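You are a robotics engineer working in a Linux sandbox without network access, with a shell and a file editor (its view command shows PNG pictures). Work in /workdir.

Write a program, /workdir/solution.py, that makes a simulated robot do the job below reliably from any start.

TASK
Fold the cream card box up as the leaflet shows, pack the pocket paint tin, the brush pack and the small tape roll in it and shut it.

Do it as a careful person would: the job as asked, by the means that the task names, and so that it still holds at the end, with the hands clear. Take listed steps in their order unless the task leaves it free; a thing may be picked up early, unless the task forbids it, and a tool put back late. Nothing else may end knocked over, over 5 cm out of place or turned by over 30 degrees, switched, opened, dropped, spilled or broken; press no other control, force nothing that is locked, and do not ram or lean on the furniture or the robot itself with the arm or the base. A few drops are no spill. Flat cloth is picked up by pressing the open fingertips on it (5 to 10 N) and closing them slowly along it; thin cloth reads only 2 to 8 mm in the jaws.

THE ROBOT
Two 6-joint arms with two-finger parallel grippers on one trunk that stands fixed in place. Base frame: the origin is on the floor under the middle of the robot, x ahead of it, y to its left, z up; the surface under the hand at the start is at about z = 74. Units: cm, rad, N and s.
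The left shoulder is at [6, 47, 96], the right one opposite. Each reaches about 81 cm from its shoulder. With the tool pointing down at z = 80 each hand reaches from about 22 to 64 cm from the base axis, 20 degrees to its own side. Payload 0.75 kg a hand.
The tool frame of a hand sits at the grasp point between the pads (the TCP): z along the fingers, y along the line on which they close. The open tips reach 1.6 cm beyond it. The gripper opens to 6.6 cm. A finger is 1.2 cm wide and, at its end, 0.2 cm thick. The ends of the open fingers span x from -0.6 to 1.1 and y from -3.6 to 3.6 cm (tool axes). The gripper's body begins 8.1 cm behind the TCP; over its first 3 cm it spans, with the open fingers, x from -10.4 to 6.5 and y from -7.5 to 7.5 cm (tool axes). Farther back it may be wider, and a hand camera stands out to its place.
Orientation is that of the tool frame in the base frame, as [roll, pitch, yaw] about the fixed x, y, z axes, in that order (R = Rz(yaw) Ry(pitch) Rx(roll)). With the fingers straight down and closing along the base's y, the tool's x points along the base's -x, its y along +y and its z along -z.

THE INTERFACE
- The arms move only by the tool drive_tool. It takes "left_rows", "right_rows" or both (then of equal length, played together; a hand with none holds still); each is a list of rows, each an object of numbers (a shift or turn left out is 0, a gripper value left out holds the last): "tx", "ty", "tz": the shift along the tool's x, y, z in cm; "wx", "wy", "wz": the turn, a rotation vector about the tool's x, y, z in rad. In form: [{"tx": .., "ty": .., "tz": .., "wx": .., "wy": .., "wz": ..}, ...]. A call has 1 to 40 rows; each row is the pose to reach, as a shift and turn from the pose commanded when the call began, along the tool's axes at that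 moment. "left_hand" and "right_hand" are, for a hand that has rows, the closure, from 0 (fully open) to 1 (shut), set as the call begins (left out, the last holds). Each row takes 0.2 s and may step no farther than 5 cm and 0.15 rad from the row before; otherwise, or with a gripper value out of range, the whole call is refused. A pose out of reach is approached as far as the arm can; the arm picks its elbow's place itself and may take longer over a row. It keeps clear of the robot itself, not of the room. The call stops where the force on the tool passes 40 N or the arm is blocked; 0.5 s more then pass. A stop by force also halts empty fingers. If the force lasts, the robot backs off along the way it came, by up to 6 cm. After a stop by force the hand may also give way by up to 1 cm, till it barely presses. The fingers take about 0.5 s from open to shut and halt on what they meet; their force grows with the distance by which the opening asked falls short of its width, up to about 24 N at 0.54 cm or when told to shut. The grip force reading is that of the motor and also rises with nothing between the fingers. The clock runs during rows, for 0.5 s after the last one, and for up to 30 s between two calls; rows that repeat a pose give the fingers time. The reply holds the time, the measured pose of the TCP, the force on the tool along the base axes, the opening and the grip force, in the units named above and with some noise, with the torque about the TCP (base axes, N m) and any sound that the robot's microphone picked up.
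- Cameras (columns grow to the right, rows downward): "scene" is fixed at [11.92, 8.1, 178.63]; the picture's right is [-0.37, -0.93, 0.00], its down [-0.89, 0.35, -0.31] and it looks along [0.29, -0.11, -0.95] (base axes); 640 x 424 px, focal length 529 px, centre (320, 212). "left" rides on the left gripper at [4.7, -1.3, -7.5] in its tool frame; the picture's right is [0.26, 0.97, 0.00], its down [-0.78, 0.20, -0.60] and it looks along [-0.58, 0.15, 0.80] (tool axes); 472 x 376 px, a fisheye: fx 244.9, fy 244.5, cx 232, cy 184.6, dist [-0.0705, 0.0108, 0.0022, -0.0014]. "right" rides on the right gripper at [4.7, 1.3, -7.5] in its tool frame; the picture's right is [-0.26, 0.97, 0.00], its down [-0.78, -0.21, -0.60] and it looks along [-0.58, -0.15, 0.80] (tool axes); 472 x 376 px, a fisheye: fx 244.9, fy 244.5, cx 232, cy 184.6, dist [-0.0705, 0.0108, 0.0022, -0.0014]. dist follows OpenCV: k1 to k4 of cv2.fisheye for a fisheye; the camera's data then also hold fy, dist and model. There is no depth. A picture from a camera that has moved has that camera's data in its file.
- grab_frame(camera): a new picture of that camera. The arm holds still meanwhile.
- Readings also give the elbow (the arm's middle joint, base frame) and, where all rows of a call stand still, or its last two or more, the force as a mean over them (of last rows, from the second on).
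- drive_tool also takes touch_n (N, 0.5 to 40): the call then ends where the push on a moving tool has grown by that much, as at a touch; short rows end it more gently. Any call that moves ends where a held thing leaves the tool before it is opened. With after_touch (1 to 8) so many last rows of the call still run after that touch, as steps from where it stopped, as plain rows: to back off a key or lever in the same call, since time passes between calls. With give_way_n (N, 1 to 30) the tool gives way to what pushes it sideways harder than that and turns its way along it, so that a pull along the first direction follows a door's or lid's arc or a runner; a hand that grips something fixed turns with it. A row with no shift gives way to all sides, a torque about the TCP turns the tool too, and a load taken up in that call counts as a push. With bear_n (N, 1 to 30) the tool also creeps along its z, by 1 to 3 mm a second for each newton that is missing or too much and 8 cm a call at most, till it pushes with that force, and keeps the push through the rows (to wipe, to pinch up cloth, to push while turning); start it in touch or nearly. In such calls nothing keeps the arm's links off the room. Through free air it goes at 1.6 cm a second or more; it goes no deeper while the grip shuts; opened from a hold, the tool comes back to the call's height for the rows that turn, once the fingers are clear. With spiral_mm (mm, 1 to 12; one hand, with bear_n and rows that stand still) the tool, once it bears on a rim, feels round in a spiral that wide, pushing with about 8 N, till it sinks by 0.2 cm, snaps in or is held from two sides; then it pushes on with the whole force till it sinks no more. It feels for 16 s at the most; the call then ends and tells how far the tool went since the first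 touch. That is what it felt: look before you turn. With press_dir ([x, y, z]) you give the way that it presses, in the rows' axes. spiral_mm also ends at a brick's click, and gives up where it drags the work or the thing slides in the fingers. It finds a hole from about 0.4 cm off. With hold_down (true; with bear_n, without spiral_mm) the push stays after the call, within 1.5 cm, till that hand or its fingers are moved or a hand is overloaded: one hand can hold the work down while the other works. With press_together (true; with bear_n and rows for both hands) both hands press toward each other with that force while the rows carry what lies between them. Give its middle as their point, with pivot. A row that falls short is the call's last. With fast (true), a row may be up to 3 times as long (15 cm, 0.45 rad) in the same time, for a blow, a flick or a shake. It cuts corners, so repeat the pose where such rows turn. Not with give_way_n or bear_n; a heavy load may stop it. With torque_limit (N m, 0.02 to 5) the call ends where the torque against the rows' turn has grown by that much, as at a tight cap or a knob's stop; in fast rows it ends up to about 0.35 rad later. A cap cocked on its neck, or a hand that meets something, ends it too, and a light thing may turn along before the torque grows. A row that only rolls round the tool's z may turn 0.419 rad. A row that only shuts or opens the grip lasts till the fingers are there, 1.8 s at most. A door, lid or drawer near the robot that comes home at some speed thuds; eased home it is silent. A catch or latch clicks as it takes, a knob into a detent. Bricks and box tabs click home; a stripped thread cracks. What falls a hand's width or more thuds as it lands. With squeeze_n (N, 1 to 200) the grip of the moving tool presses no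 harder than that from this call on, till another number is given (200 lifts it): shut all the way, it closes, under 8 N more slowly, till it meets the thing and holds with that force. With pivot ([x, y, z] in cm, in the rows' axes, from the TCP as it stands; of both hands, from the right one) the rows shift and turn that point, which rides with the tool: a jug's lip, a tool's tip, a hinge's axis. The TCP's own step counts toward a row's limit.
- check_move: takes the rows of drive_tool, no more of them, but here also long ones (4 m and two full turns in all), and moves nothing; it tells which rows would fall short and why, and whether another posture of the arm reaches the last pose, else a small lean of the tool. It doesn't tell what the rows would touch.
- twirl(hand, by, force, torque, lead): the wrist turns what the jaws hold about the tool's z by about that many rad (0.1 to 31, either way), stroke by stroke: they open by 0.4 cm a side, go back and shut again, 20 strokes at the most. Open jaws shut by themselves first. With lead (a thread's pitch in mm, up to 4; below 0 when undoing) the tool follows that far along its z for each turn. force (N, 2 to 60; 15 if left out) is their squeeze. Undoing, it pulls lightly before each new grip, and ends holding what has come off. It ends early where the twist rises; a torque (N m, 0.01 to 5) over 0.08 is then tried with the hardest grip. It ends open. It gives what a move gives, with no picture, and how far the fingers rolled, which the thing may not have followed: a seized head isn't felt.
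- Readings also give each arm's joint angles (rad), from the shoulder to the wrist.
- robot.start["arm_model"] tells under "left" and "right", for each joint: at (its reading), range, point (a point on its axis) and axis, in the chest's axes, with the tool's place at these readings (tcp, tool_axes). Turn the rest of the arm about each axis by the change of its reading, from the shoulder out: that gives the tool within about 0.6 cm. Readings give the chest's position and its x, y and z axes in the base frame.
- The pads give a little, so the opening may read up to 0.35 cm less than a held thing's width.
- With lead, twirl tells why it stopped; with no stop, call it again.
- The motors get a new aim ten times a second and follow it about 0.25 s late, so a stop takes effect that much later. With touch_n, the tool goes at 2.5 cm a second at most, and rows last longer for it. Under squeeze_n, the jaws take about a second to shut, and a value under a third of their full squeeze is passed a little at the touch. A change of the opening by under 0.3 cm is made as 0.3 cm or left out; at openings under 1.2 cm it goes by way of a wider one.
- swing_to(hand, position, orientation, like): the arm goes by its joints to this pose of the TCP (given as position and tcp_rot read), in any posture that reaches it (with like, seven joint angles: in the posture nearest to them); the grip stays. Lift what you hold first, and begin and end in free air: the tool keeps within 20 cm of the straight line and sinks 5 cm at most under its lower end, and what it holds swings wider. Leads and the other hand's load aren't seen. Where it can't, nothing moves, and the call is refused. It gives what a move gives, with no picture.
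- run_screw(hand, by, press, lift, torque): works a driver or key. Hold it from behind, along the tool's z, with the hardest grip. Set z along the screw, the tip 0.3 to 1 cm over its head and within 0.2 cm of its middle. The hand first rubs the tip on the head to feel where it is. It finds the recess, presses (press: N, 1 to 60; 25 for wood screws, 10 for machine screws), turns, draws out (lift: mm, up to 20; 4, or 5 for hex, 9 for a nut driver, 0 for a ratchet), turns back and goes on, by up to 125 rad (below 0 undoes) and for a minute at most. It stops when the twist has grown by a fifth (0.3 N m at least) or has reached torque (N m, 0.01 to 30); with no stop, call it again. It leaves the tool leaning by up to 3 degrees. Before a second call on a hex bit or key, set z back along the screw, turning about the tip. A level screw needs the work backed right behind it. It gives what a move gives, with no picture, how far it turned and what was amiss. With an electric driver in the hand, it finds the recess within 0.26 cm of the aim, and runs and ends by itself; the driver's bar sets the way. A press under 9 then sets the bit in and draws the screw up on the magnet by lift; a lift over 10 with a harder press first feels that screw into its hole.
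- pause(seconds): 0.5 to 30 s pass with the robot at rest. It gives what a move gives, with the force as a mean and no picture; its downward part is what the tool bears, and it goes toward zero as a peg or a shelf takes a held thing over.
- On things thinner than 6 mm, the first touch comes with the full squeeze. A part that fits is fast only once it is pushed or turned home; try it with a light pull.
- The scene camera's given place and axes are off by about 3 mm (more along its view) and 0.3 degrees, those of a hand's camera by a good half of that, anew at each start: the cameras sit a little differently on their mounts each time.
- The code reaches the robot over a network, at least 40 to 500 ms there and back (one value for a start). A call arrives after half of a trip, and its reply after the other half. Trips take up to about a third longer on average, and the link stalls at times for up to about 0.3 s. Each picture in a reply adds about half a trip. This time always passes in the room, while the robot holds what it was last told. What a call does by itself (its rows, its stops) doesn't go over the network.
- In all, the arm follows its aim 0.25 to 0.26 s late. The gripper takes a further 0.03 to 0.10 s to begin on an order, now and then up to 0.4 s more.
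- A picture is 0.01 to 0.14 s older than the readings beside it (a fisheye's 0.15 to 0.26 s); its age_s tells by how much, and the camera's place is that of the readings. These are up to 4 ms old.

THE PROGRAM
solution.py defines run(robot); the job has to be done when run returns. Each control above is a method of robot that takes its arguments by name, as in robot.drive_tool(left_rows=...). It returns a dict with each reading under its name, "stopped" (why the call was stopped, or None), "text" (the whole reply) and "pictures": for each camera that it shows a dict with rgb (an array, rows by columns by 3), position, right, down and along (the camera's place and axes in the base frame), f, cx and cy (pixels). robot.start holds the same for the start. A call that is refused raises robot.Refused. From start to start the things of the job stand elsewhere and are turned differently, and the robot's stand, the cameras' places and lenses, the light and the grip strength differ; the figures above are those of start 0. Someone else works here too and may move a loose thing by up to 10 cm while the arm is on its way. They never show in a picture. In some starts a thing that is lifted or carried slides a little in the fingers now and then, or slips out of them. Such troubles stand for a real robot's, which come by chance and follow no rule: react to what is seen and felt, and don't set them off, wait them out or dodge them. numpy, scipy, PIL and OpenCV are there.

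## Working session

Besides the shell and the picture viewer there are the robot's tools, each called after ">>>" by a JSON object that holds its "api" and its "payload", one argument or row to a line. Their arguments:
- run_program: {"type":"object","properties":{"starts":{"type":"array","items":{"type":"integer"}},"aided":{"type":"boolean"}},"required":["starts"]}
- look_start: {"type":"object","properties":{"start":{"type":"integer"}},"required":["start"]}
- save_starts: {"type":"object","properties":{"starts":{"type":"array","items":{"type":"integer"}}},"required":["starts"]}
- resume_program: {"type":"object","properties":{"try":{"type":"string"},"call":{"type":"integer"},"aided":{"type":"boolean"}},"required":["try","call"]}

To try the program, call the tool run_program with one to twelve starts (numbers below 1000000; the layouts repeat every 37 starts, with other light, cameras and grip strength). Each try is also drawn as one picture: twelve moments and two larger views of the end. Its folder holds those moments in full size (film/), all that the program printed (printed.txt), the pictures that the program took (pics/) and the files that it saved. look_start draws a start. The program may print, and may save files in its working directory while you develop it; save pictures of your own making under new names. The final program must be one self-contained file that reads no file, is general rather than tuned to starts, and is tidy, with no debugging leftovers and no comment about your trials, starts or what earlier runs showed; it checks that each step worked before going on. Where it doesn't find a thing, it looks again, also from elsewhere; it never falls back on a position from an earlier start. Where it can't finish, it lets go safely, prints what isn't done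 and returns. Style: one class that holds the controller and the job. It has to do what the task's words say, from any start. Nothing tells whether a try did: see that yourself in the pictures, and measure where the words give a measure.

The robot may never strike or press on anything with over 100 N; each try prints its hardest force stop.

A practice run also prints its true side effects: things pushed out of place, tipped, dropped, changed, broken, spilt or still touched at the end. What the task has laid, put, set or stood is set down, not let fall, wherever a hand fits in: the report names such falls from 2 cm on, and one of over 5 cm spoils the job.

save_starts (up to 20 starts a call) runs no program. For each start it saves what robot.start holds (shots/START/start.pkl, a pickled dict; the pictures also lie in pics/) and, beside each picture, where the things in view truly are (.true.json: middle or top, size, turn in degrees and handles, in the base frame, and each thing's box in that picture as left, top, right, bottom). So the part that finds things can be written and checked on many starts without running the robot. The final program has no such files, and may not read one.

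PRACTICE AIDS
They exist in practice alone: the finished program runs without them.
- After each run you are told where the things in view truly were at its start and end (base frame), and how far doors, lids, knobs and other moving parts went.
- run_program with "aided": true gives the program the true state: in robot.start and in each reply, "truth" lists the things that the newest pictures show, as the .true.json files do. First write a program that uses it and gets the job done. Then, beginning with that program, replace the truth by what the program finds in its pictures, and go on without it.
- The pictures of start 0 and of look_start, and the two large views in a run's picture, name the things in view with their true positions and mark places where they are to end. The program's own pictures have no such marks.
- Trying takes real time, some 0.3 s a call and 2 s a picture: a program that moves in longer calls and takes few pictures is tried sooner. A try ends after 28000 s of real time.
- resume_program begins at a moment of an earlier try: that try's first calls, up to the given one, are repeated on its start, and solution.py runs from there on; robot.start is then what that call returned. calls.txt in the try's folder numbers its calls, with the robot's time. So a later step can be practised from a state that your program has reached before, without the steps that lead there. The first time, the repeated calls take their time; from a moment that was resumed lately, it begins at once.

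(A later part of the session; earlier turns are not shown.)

```bash
cd /workdir/dev; ls; cat mk; cat p1*; cat dv.py
```

```text
__pycache__
a.png
cam.py
ctl.py
dv.py
fake.py
ident.py
ident2.py
ident3.py
job.py
job_v1.py
job_v2.py
kin.py
lg
lib.py
m0.png
m1.png
m2.png
mk
mont.py
p1.py
p2.py
p3.py
p4.py
p5.py
p6.py
show.py
t1.py
t10.py
t11.py
t12.py
t13.py
t14.py
t15.py
t16.py
t17.py
t18.py
t2.py
t3.py
t4.py
t5.py
t6.py
t7.py
t8.py
t9.py
tab.py
vz.py
#!/bin/bash
cd /workdir/dev; cat p1.py p2.py p3.py p4.py p5.py p6.py > job.py; python3 -c "import job"
import itertools
import numpy as np, cv2
from scipy.ndimage import map_coordinates
from scipy.optimize import least_squares
from scipy.spatial.transform import Rotation

HANDS = ('left', 'right')
def vec(*a): return np.array(a, float)
U, V, W = np.eye(3)
def unit(a): return a / (np.linalg.norm(a) + 1e-12)
def turn(axis, deg):
    x, y, z = axis; k = np.array([[0, -z, y], [z, 0, -x], [-y, x, 0]]); t = np.radians(deg)
    return np.eye(3) + np.sin(t) * k + (1 - np.cos(t)) * k @ k
def log_rot(R): return Rotation.from_matrix(R).as_rotvec()
def exp_rot(w): return Rotation.from_rotvec(w).as_matrix()
def upright(y): return np.column_stack([np.cross(y, -W), y, -W])
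def lean(toward, deg): return turn(np.cross(W, toward), deg)
def heading(deg): return turn(W, deg) @ U
def sind(a): return np.sin(np.radians(a))
def cosd(a): return np.cos(np.radians(a))

TIP = vec(.25, 0, 1.6)
CORNERS = np.array([[.93, -3.37, 1.5], [.93, 3.37, 1.5]])
PLAY = vec(2.2, 20.5, 7, 3.5, 5, 5) * 1e-3
STIFFNESS = vec(150, 200, 218, 45, 48, 20)
# balls (x, y, z, radius) in tool axes
FINGER = np.array([[.3, .3, .8, .55], [.3, .7, -.6, .9], [.4, 1.2, -2.4, 1.4], [.5, 1.7, -4.8, 2.0], [.5, 2.1, -7.6, 2.3]])
BODY = np.array([[x, y, -10.5, 2.3] for x in (-1.2, 1.2) for y in (-5.4, -1.8, 1.8, 5.4)] + [[5, 1, -8, 1.7], [5, -1, -8, 1.7], [-4.5, 0, -12.5, 2.4],
                [-8, 0, -11.3, 3.1], [0, 0, -15, 3.6], [0, 0, -20, 4.]])

def mirrored(half): return half + [(-u, v) for u, v in half[::-1]]
def make_panels():
    """name: (parent, point on the hinge, outward direction, outline), all in the flat blank"""
    p = {'base': (None, None, None, mirrored([(8.65, -8.15), (8.65, 8.15)])),
         'front': ('base', (0, -8.15), -V, mirrored([(8.75, -13.06), (8.75, -8.15)])),
         'rim': ('front', (0, -13.06), -V, mirrored([(8.4, -13.76), (8.4, -13.06)])),
         'inner': ('rim', (0, -13.76), -V, mirrored([(3, -18.4), (3.2, -18.7), (6.2, -18.7), (6.4, -18.4), (8.15, -18.4), (8.3, -13.76)])),
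         'back': ('base', (0, 8.15), V, mirrored([(8.75, 8.15), (8.75, 13.06)])),
         'lid': ('back', (0, 13.06), V, mirrored([(8.3, 13.06), (8.3, 28.4)])),
         'flap': ('lid', (0, 28.4), V, mirrored([(7.8, 28.4), (6.65, 32.58)]))}
    for name, s in (('near', -1), ('far', 1)):
        def side(points): return [(s * u, v) for u, v in points][::s]
        p[name] = ('base', (s * 8.65, 0), s * U, side([(8.65, -7.82), (13.6, -7.82), (13.6, 7.82), (8.65, 7.82)]))
        p[name + ' front ear'] = (name, (s * 11, -7.82), -V, side([(8.9, -13.8), (12.4, -13.8), (13.45, -11.8), (13.45, -7.82), (8.9, -7.82)]))
        p[name + ' back ear'] = (name, (s * 11, 7.82), V, side([(8.9, 7.82), (13.45, 7.82), (13.45, 11.5), (12.4, 13.5), (8.9, 13.5)]))
        p[name + ' wing'] = ('lid', (s * 8.2, 21), s * U, side([(8.3, 13.85), (9.3, 14.2), (10.3, 15.05), (11.3, 16.4), (12.33, 18.35), (12.33, 26.3), (8.3, 27.8)]))
    return p
PANELS = make_panels()
HINGES = list(PANELS)[1:]
def lineage(name): return [name] + lineage(PANELS[name][0]) if PANELS[name][0] else []
CARRIES = np.array([[n in lineage(m) for n in HINGES] for m in PANELS])

def make_edges():
    """Points along the panels' outlines: panel number, point, tangent, outward normal, and whether the card is cut there."""
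    rows = []
    for i, name in enumerate(PANELS):
        outline = np.array(PANELS[name][3]); others = [np.float32(PANELS[n][3]) for n in PANELS if n != name]
        for a, b in zip(outline, np.roll(outline, -1, 0)):
            t = unit(b - a); n = t[::-1] * [1, -1]
            if cv2.pointPolygonTest(np.float32(outline), tuple((a + b) / 2 + n * .05), False) > 0: n = -n
            for s in np.arange(.4, np.linalg.norm(b - a) - .3, .5):
                p = a + t * s
                rows.append([i, *p, .15, *t, 0, *n, 0, all(cv2.pointPolygonTest(o, tuple(p + n * .02), False) < 0 for o in others)])
    rows = np.array(rows)
    return rows[:, 0].astype(int), rows[:, 1:4], rows[:, 4:7], rows[:, 7:10], rows[:, 10] > 0
EDGES = make_edges()

def hull_planes(outline):
    hull = cv2.convexHull(np.float32(outline))[:, 0]; t = np.roll(hull, -1, 0) - hull
    n = t[:, ::-1] * [1, -1] / np.linalg.norm(t, axis=1)[:, None]
    return n, (n * hull).sum(1)
HULLS = [hull_planes(p[3]) for p in PANELS.values()]

# what the estimate holds: joint offsets, cameras' seats, the joints' slack in one picture, the box's place, its hinges
JOINTS = {'left': slice(0, 6), 'right': slice(6, 12)}
SEAT = {'left': slice(12, 18), 'right': slice(18, 24), 'scene': slice(24, 30)}
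SLACK, PLACE, FOLDS = slice(30, 36), slice(36, 39), slice(39, 39 + len(HINGES))

# the things to pack: size, and the place in the box (u, v, turn) with the spot where each is lowered
SIZES = {'brush pack': vec(10.5, 3.4, 1.6), 'paint tin': vec(9, 4.6, 1.7), 'tape roll': vec(5.1, 5.1, 1.8)}
BERTHS = {'brush pack': (0, 5, 0), 'paint tin': (-3.1, -1.8, 90), 'tape roll': (3.4, -1.6, 0)}
def footprint(name, pose):
    """The outline on the table of a thing at pose (x, y, turn in degrees)."""
    a = np.arange(0, 360, 15)
    shape = np.column_stack([cosd(a), sind(a)] if name == 'tape roll' else [(1, -1, -1, 1), (1, 1, -1, -1)])
    return shape * SIZES[name][:2] / 2 @ turn(W, pose[2])[:2, :2].T + pose[:2]

"""development wrapper: truth, log, resume"""
import os,pickle,json,glob
from job import *
import job
np.set_printoptions(precision=2,suppress=True,linewidth=220)
NAMES={'left side':'near','right side':'far','front wall':'front','wall top':'rim','inner wall':'inner','back wall':'back','lid':'lid','lid flap':'flap',
 'left front ear':'near front ear','left back ear':'near back ear','right front ear':'far front ear','right back ear':'far back ear','left lid wing':'near wing','right lid wing':'far wing'}
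SH={'near':'N','far':'F','front':'fr','rim':'rim','inner':'in','back':'bk','lid':'lid','flap':'flap','near front ear':'nf','near back ear':'nb','far front ear':'ff','far back ear':'fb','near wing':'nw','far wing':'fw'}
TN={'paint tin':'pocket paint tin','brush pack':'brush pack','tape roll':'small tape roll'}
ALL='begin get_bearings fold_walls fold_front pack_all fold_lid shut_lid'
class Dev(Packer):
    digits=None
    def __init__(s,robot,resume=None):
        s.f=open('log.txt','w'); os.makedirs('st',exist_ok=True); s.quiet=False
        if resume:
            d=glob.glob('/workdir/runs/%03d_*'%resume[0])[0]
            s.__dict__.update(pickle.load(open(f'{d}/st/{resume[1]}.pkl','rb'))); s.robot=robot; s.last.update(robot.start)
            for k,v in dict(items={},packed=[],load=None,heard='').items(): s.__dict__.setdefault(k,v)
        else:
            s.n=0; s.true={}; s.shown={}; super().__init__(robot)
        s.tag=''; s.take()
    def note(s,*a): print('   ',*[x for x in a],file=s.f,flush=True)
    def take(s):
        for t in s.last.get('truth',[]):
            n=t['name'].replace('cream card box ',''); s.true[NAMES.get(n,n)]=t
    def box(s):
        b=s.true['cream card box']; s.x[PLACE]=*b['centre'][:2],np.radians(b['yaw'])
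        for i,n in enumerate(HINGES):
            if n in s.true: s.x[FOLDS.start+i]=np.radians(s.true[n]['now'])
    def state(s,full=False):
        if full: s.shown={}
        now={SH[n]:round(t['now'],s.digits) for n,t in s.true.items() if n in SH}
        b=s.true.get('cream card box')
        if b: now['B']=f"{b['centre'][0]},{b['centre'][1]},{b['centre'][2]-74.1:.1f}/{b['yaw']:.0f}/{b['tilt']}"
        out=' '.join(f'{k}={v}' for k,v in now.items() if s.shown.get(k,0)!=v); s.shown=now; return out
    def save(s):
        pickle.dump({k:v for k,v in s.__dict__.items() if k not in('robot','f','last')}|{'last':{k:v for k,v in s.last.items() if k!='pictures'}},open(f'st/{s.n}.pkl','wb'))
    def call(s,name,**a):
        r=super().call(name,**a); s.n+=1; s.take()
        m=f'#{s.n} {s.tag}'; s.tag=''
        for h in HANDS:
            if h+'_rows' in a:
                p,R=s.tip(h); B=s.B; O=s.O; f=lambda x:','.join('%.1f'%y for y in x)
                m+=f" {h[0]} {f(B.T@(p-O))} e{f(B.T@(p-s.goal[h][0]))} F{','.join('%.0f'%y for y in B.T@r[h+'_force'])} g{s.gap(h):.1f}"
        if name=='grab_frame':
            c=r['pictures'][a['camera']]; m+=' pic '+a['camera']
            cv2.imwrite(f"p{s.n:03d}{a['camera'][0]}.png",c['rgb'][:,:,::-1] if a['camera']=='scene' else c['rgb'][::-1,::-1,::-1])
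        extra=[l[:130] for l in r['text'].split('\n') if not l.startswith(('t:','stops so','left_','right_','chest','left joints','right joints','taken'))]
        st=s.state()
        if not s.quiet or st or extra: print(m,'|',st,*extra,file=s.f,flush=True)
        s.save(); return r
    def move(s,*a,**k):
        r=super().move(*a,**k); s.save(); return r
    def pic(s,cam): return s.call('grab_frame',camera=cam)['pictures'][cam]
    def wait(s,t): s.tag='wait'; s.call('pause',seconds=t)
    def look(s,h,*n):
        s.wait(.5); s.view(h); O=s.O; s.box()
        if np.linalg.norm(O-s.O)>2.5: raise InterruptedError('the box has moved')
    def survey(s,*n):
        s.tag='SURVEY'; v=super().survey(*n); s.box(); s.note('STATE',s.state(True)); return v
    def spot(s,v,name):
        p=super().spot(v,name); t=s.true.get(TN[name])
        if p is not None and t: s.note('spot',name,v['name'],np.round(p,1),'err',np.round(p[:2]-t['centre'][:2],1),round((p[2]-t['yaw']+90)%180-90) if name[0]!='t' else '', 'tilt',t['tilt']) if np.hypot(*(p[:2]-t['centre'][:2]))>.3 or t['tilt']>2 else 0
        return p
    def go_on(s,steps):
        try:
            for n in steps.split(): s.note('#####',n,s.n); s.save(); getattr(s,n)()
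            print('DONE')
        except RuntimeError as e: print('FAILED',e); s.note('FAILED',e)
        print(s.state(True))
    def view(s,name,picture=None):
        v=super().view(name,picture)
        if picture is None: pickle.dump(({k:x for k,x in v.items() if k not in('shade','warmth')},s.x,s.P,s.true),open(f'v{s.n:03d}{name[0]}.pkl','wb'))
        return v
    def begin(s):
        s.box(); s.quiet=True; s.park('left'); s.park('right'); s.view('scene'); s.doubt(PLACE,(.04,.04,.005))
        for h in HANDS: s.calibrate(h); s.note(np.degrees(s.x[JOINTS[h]]),s.x[SEAT[h]][:3],s.bias[h]*1e3)
        s.quiet=False; s.wait(.5)
```

```bash
cd /workdir/dev; cat p2*
```

```text
class Packer:
    def __init__(self, robot):
        self.robot = robot
        self.last = dict(robot.start)
        self.arm = {}
        for h in HANDS:
            m = robot.start['arm_model'][h]
            used = [i for i, r in enumerate(m['range']) if r[1] > r[0]]
            axes = np.array(m['axis'])[used]
            chest = np.array(robot.start['chest position'])
            self.arm[h] = dict(used=used, at=np.array(m['at'])[used], range=np.array(m['range'])[used],
                               point=np.array(m['point'])[used] + chest, axis=axes / np.linalg.norm(axes, axis=1)[:, None],
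                               tcp=np.array(m['tcp']) + chest, R=Rotation.from_matrix(np.array(m['tool_axes']).T).as_matrix())
        self.x = np.zeros(FOLDS.stop)
        self.P = np.diag(np.r_[[.02, .02, .02, .04, .04, .04] * 2, [.15, .15, .25, .004, .004, .004] * 2, .3, .3, .6, [.006] * 3, np.zeros(9 + len(HINGES))] ** 2)
        self.mount = {}
        for h in HANDS:
            (p, R), (eye, axes) = self.read(h), self.given(robot.start['pictures'][h])
            self.mount[h] = R.T @ (eye - p), R.T @ axes
        self.aim = {h: (self.read(h)[0], upright(V)) for h in HANDS}
        self.bias, self.trims = {h: np.zeros(6) for h in HANDS}, {h: 0 for h in HANDS}
        self.goal = {h: self.tip(h) for h in HANDS}
        self.way = {h: np.zeros(6) for h in HANDS}
        self.push = {h: np.zeros(3) for h in HANDS}
        self.table = 74.
        self.blocks, self.items, self.packed, self.load, self.heard = [], {}, [], None, ''

    # ---- arm model
    def fk(self, h, q):
        a = self.arm[h]; R = np.eye(3); t = np.zeros(3); points = []; axes = []
        for point, axis, dq in zip(a['point'], a['axis'], q - a['at']):
            points.append(R @ point + t); axes.append(R @ axis)
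            step = turn(axis, np.degrees(dq)); t = t + R @ (point - step @ point); R = R @ step
        p = R @ a['tcp'] + t
        return p, R @ a['R'], np.vstack([np.cross(axes, p - np.array(points)).T, np.array(axes).T])

    def posture(self, h, p, R):
        """Joint angles for a TCP pose in closed form, and the reach that is left (cm)."""
        a = self.arm[h]; shoulder, elbow, wrist = a['point'][[1, 2, 4]]
        upper, fore = np.linalg.norm(elbow - shoulder), np.linalg.norm(wrist - elbow)
        def angles(w, R):
            d = w - shoulder; r = min(np.linalg.norm(d), upper + fore - .3)
            waist = np.arctan2(d[1], d[0]); out = heading(np.degrees(waist)); across = np.cross(W, out)
            rise = np.arctan2(d[2], np.hypot(d[0], d[1])) + np.arccos(np.clip((upper**2 + r * r - fore**2) / (2 * upper * r), -1, 1))
            bend = np.arccos(np.clip((r * r - upper**2 - fore**2) / (2 * upper * fore), -1, 1))
            f = out * np.cos(rise - bend) + W * np.sin(rise - bend); pitch = unit(np.cross(f, R[:, 2]))
            return (vec(waist, -rise, bend, np.arctan2(np.cross(across, pitch) @ f, across @ pitch), np.arccos(np.clip(f @ R[:, 2], -1, 1)),
                        np.arctan2(np.cross(pitch, R[:, 1]) @ R[:, 2], pitch @ R[:, 1])), np.array([W, across, across, f, pitch, R[:, 2]]))
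        w = p + R @ a['R'].T @ (wrist - a['tcp'])
        home, axes = angles(wrist, a['R'])
        return a['at'] + (angles(w, R)[0] - home) * np.sign((axes * a['axis']).sum(1)), upper + fore - np.linalg.norm(w - shoulder)

    def ik(self, h, p, R):
        q, spare = self.posture(h, p, R)
        for _ in range(2 if spare > .5 else 0):
            p1, R1, J = self.fk(h, q)
            q = q + np.linalg.solve(J.T @ J + 1e-4 * np.eye(6), J.T @ np.r_[p - p1, log_rot(R @ R1.T)])
        return q

    def read(self, h):
        return np.array(self.last[h + '_position']), Rotation.from_euler('xyz', self.last[h + '_tcp_rot']).as_matrix()

    def joints(self, h): return self.ik(h, *self.read(h)) + self.x[JOINTS[h]]

    def tip(self, h):
        p, R, _ = self.fk(h, self.joints(h))
        return p + R @ TIP, R

    def gap(self, h): return self.last[h + '_finger_gap']

    # ---- motion
    def call(self, name, **args):
        reply = getattr(self.robot, name)(**args)
        self.last.update(reply); self.heard += reply['text'].partition('heard')[2]
        return reply

    @staticmethod
    def between(a, b, n):
        w = log_rot(a[1].T @ b[1])
        return [(a[0] + (b[0] - a[0]) * i / n, a[1] @ exp_rot(w * i / n)) for i in range(1, n + 1)]

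    @staticmethod
    def steps(a, b, shift, angle):
        return int(max(np.linalg.norm(b[0] - a[0]) / shift, np.linalg.norm(log_rot(a[1].T @ b[1])) / angle) - 1e-6) + 1

    def lead(self, h, q, way, force):
        """How far the joints' aim has to lie ahead of q for friction, weight and the force that the hand is to exert."""
        J = self.fk(h, q)[2]; stretch = np.hypot(*J[:2, 0]) / 10 - 5.2
        return way * (PLAY + vec(0, .002, 0, 0, 0, 0) * stretch) + self.bias[h] - vec(0, .005, 0, 0, 0, 0) * stretch + J[:3].T @ force / 100 / STIFFNESS

    def trim(self, h):
        """Learn the joints' standing error from a slow move that ended in free air."""
        q = self.joints(h); self.trims[h] += 1
        error = self.ik(h, *self.aim[h]) + self.x[JOINTS[h]] - q - self.lead(h, q, self.way[h], np.zeros(3))
        self.note('trim', h, np.round(error * 1e3), np.round(self.bias[h] * 1e3))
        self.bias[h] += np.clip(error / min(self.trims[h], 4), -.03 / self.trims[h] - .002, .03 / self.trims[h] + .002)

    def move(self, h, poses, step=3., swing=.12, push=None, rows=1, grip=None, ease=0, **options):
        """Lead the fingertips through poses, allowing for the joints' play and for the push wanted at the end."""
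        path = [self.goal[h]]
        for pose in poses:
            if pose is not poses[-1] and self.steps(path[-1], pose, .05, .003) == 1: continue
            path += self.between(path[-1], pose, max(rows, self.steps(path[-1], pose, step, swing)))
        for _ in range(ease): path.insert(-1, self.between(path[-2], path[-1], 2)[0])
        qs = [self.joints(h)] + [self.ik(h, p - R @ TIP, R) for p, R in path[1:]]
        force = np.zeros(3) if push is None else push
        way, mark, aims = self.way[h].copy(), qs[0].copy(), [self.aim[h]]
        for i, q in enumerate(qs):
            ahead = qs[min(i + 1, len(qs) - 1)]
            moved = np.abs(ahead - mark) > vec(1, 1, 1.5, 3, 3, 5) * 1e-3
            way[moved] = np.sign(ahead - mark)[moved]; mark[moved] = ahead[moved]
            f = self.push[h] + (force - self.push[h]) * i / (len(qs) - 1)
            aim = self.fk(h, q - self.x[JOINTS[h]] + self.lead(h, q, way, f))[:2]
            aims += self.between(aims[-1], aim, self.steps(aims[-1], aim, 4.8, .145))
        self.way[h], self.push[h], self.goal[h] = way, force, path[-1]
        if grip is not None: options[h + '_hand'] = float(np.clip(1 - grip / 6.6, 0, 1))
        for i in range(1, len(aims), 40):
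            p0, R0 = self.aim[h]
            table = [dict(zip(('tx', 'ty', 'tz', 'wx', 'wy', 'wz'), map(float, np.r_[R0.T @ (p - p0), log_rot(R0.T @ R)]))) for p, R in aims[i:i + 40]]
            self.aim[h] = aims[i:i + 40][-1]
            stopped = self.call('drive_tool', **{h + '_rows': table}, **options)['stopped']
            if stopped:
                other = HANDS[h == 'left']; kept = self.goal[other], self.push[other]
                for k in HANDS: self.aim[k], self.goal[k], self.way[k], self.push[k] = self.read(k), self.tip(k), np.zeros(6), np.zeros(3)
                if self.load or 'held thing' not in stopped: raise InterruptedError(stopped)
                self.move(other, [kept[0]], push=kept[1])
                return self.move(h, path[min(np.argmin([self.steps(self.goal[h], pose, .01, .001) for pose in path]) + 1, len(path) - 1):], step, swing, push, **options)

    def go(self, h, p, R=None, **options):
        return self.move(h, [(p, self.goal[h][1] if R is None else R)], **options)

    def shift(self, h, d, **options): return self.go(h, self.goal[h][0] + d, **options)

    def grip(self, h, gap, rows=4, **options):
        push = self.push[h] if self.push[h].any() else None
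        return self.shift(h, 0, grip=gap, rows=rows, push=push, **options)

    def travel(self, h, p, R, height=9., **options):
        """Back out along the fingers to a height over the table, swing across clear of the other hand, and go in along the fingers."""
        p0, R0 = self.goal[h]
        routes = []
        for extra, aside, early in itertools.product((0, 6, 12), (0, 9, 18), (1, .4, 2.5)):
            a, b = (self.reachable(h, x + r[:, 2] * max(self.table + height + extra - x[2], 0) / min(r[2, 2], -.6), r) for x, r in ((p0, R0), (p, R)))
            routes.append((extra + aside * .8 + 2 * (early != 1), lambda a=a, b=b, aside=aside, early=early: self.route(h, a, R0, b, R, aside, early), None))
        other = self.hand_balls(HANDS[h == 'left'])
        score, poses, _ = self.ranked(h, routes, max(self.gap(h), options.get('grip', 0)), enough=1., avoid=other, panels=self.standing())[0]
        if score > 12: self.note('travel', h, round(score))
        return self.move(h, poses + [(p, R)], step=4., swing=.14, ease=3, **options)

    def route(self, h, a, Ra, b, Rb, aside, early):
        qa, qb = self.ik(h, a - Ra @ TIP, Ra), self.ik(h, b - Rb @ TIP, Rb)
        n = int(max((np.linalg.norm(b - a) + 2 * aside) / 4, np.abs(qb - qa).max() / .2)) + 1
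        poses = [(a, Ra)]
        for t in np.arange(1, n) / n:
            R = self.fk(h, qa + (qb - qa) * t**early)[1]
            poses.append((self.reachable(h, a + (b - a) * t + self.toward(h, b) * aside * np.sin(np.pi * t), R), R))
        return poses + [(b, Rb)]

    def park(self, h, **options):
        """Out of the other hand's way, on the hand's own side."""
        s = 1 if h == 'left' else -1
        p = vec(30, np.clip(self.O[1] + 4 + s * 29, -40, 46), self.table + 17)
        if np.linalg.norm(p - self.goal[h][0]) < 3 and self.gap(h) > 6: return
        self.travel(h, p, upright(heading(90 - s * 58)), **options)
        if self.gap(h) < 6: self.grip(h, 6.6, rows=2)

    def reachable(self, h, p, R):
        short = 2.3 - self.posture(h, p - R @ TIP, R)[1]
        return p + max(short, 0) * unit((self.arm[h]['point'][1] - p + 21 * R[:, 2]) * vec(1, 1, 0))

    # ---- room
    def balls(self, p, R, gap):
        b = np.vstack([FINGER + [0, gap / 2, 0, 0], (FINGER + [0, gap / 2, 0, 0]) * [1, -1, 1, 1], BODY])
        return np.column_stack([p + (b[:, :3] - TIP) @ R.T, b[:, 3]])

    def arm_balls(self, h):
        p, R = self.goal[h]; shoulder = self.arm[h]['point'][1]; wrist, elbow = p - 21 * R[:, 2], np.array(self.last[h + '_elbow'])
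        return np.column_stack([np.vstack([np.linspace(wrist, elbow, 9), np.linspace(elbow, shoulder, 7)]), np.full(16, 5.)])

    def hand_balls(self, h): return self.balls(*self.goal[h], self.gap(h))

    def margin(self, h, poses, gap, avoid=None, panels=(), items=()):
        """The least room (cm) that the poses leave: to the end of reach, joint stops, furniture, panels and the balls avoid."""
        least = 9.
        low, high = self.arm[h]['range'].T
        before = None
        for p, R, *_ in poses:
            q, spare = self.posture(h, p - R @ TIP, R)
            least = min(least, spare - 1.2, 10 * (min((q - low).min(), (high - q).min(), q[4] - .25) - .05))
            if before is not None and np.abs(q - before).max() > 2.5: return -9.
            before = q
        if least < -3: return least
        b = np.stack([self.balls(*(*pose, gap)[:3]) for pose in poses])
        least = min(least, (b[:, 10:, 2] - b[:, 10:, 3]).min() - self.table, (b[:, [4, 9], 2] - 2.3).min() - self.table + 1)
        b = b.reshape(-1, 4)
        for centre, axes, half in self.blocks + [self.panel_block(n) for n in panels] + [self.item_block(n) for n in items]:
            d = np.abs((b[:, :3] - centre) @ axes) - half
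            least = min(least, (np.linalg.norm(np.maximum(d, 0), axis=1) + np.minimum(d.max(1), 0) - b[:, 3]).min() + (.5 if half[2] < .2 else 0))
        if avoid is not None:
            least = min(least, (np.linalg.norm(b[:, None, :3] - avoid[:, :3], axis=2) - b[:, None, 3] - avoid[:, 3]).min())
        return least

    def ranked(self, h, options, gap, keep=1, enough=1.5, **room):
        """options are (cost, poses, tag); gives the best as (cost with a penalty for lack of room, poses, tag)."""
        best = []
        for cost, poses, tag in sorted(options, key=lambda o: o[0]):
            if len(best) == keep and cost > best[-1][0]: break
            if callable(poses): poses = poses()
            m = self.margin(h, poses, gap, **room)
            best = sorted(best + [(cost + 15 * max(0, enough - m) + 60 * max(0, -m), poses, tag)], key=lambda o: o[0])[:keep]
        return best

    def toward(self, h, p): return unit((self.arm[h]['point'][1] - p) * vec(1, 1, 0))

    def attitudes(self, h, p, leans=(0, 12, 24, 34, 44)):
        """(cost, R) of the ways a shut hand may stand over a point."""
        home = self.toward(h, p)
        for deg in leans:
            for side in (0, 30, -30, 60, -60, 90, -90) if deg else (0,):
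                for roll in (0, 45, -45, 90, -90, 135, -135):
                    yield deg * .6 + abs(side) * .06 + abs(roll) * .05, lean(turn(W, side) @ home, deg) @ upright(turn(W, roll - 90) @ home)

    def standing(self, *but): return [n for n in PANELS if n not in but and self.panel_block(n)[0][2] > self.table + .6]

    def team(self, work, gap, spots, panels=None, clear=()):
        """work: {hand: options}; spots(tag): (cost, u, v) where the other hand may hold the card down. Gives both hands' parts."""
        best = None
        panels = self.standing() if panels is None else panels
        options = sorted([(*o, h) for h in work for o in self.ranked(h, work[h], gap, keep=6, panels=clear)], key=lambda o: o[0])
        for cost, poses, tag, h in options:
            if best and cost + 10 > best[0]: break
            other = HANDS[h == 'left']
            holds = [(c + extra, [(self.at(u, v, .3), R)], (u, v)) for extra, u, v in spots(tag) for c, R in self.attitudes(other, self.at(u, v))]
            c, hold, spot = self.ranked(other, holds, 0, avoid=np.vstack([self.balls(*(*pose, gap)[:3]) for pose in poses]), panels=panels)[0]
            if not best or cost + c < best[0]: best = cost + c, h, tag, other, hold[0], cost, spot
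        self.note('team', best[1], round(best[5]), round(best[0] - best[5]), best[6], 'lean', np.round(self.B.T @ -best[4][1][:, 2], 2))
        return best[1:5]

    def press(self, h, p, force):
        """Lower the shut fingers from just above p until they push on it."""
        R = self.goal[h][1]; p = p + W * (.5 * abs(R[2, 0]) + .2 * abs(R[2, 1]))
        self.go(h, p + W * 2, grip=0, squeeze_n=200, rows=3)
        self.go(h, p + W * .8, step=.6)
        self.go(h, p, step=.3, push=-3 * W)
        self.shift(h, 0, push=-force * W, rows=3)
        if self.tip(h)[0][2] > p[2] + 1: raise InterruptedError('the hand has met something else')

    def hold(self, h, p, R, force=20):
        """Hold the card down at p, after a look to see that it still lies there."""
        spot = self.B.T @ (p - self.O)
        self.travel(h, p - R[:, 2] * 7.5, R, grip=4)
        self.look(h)
        self.grip(h, 0, rows=1, squeeze_n=200)
        self.press(h, self.at(*spot), force)

    def settle(self, h, d, **options):
        """A slow move through free air that ends at rest."""
        self.shift(h, d, step=.4, ease=2, **options); self.trim(h)

    def let_go(self, h):
        self.shift(h, 1. * W, step=.3)

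    def note(self, *a): pass
```

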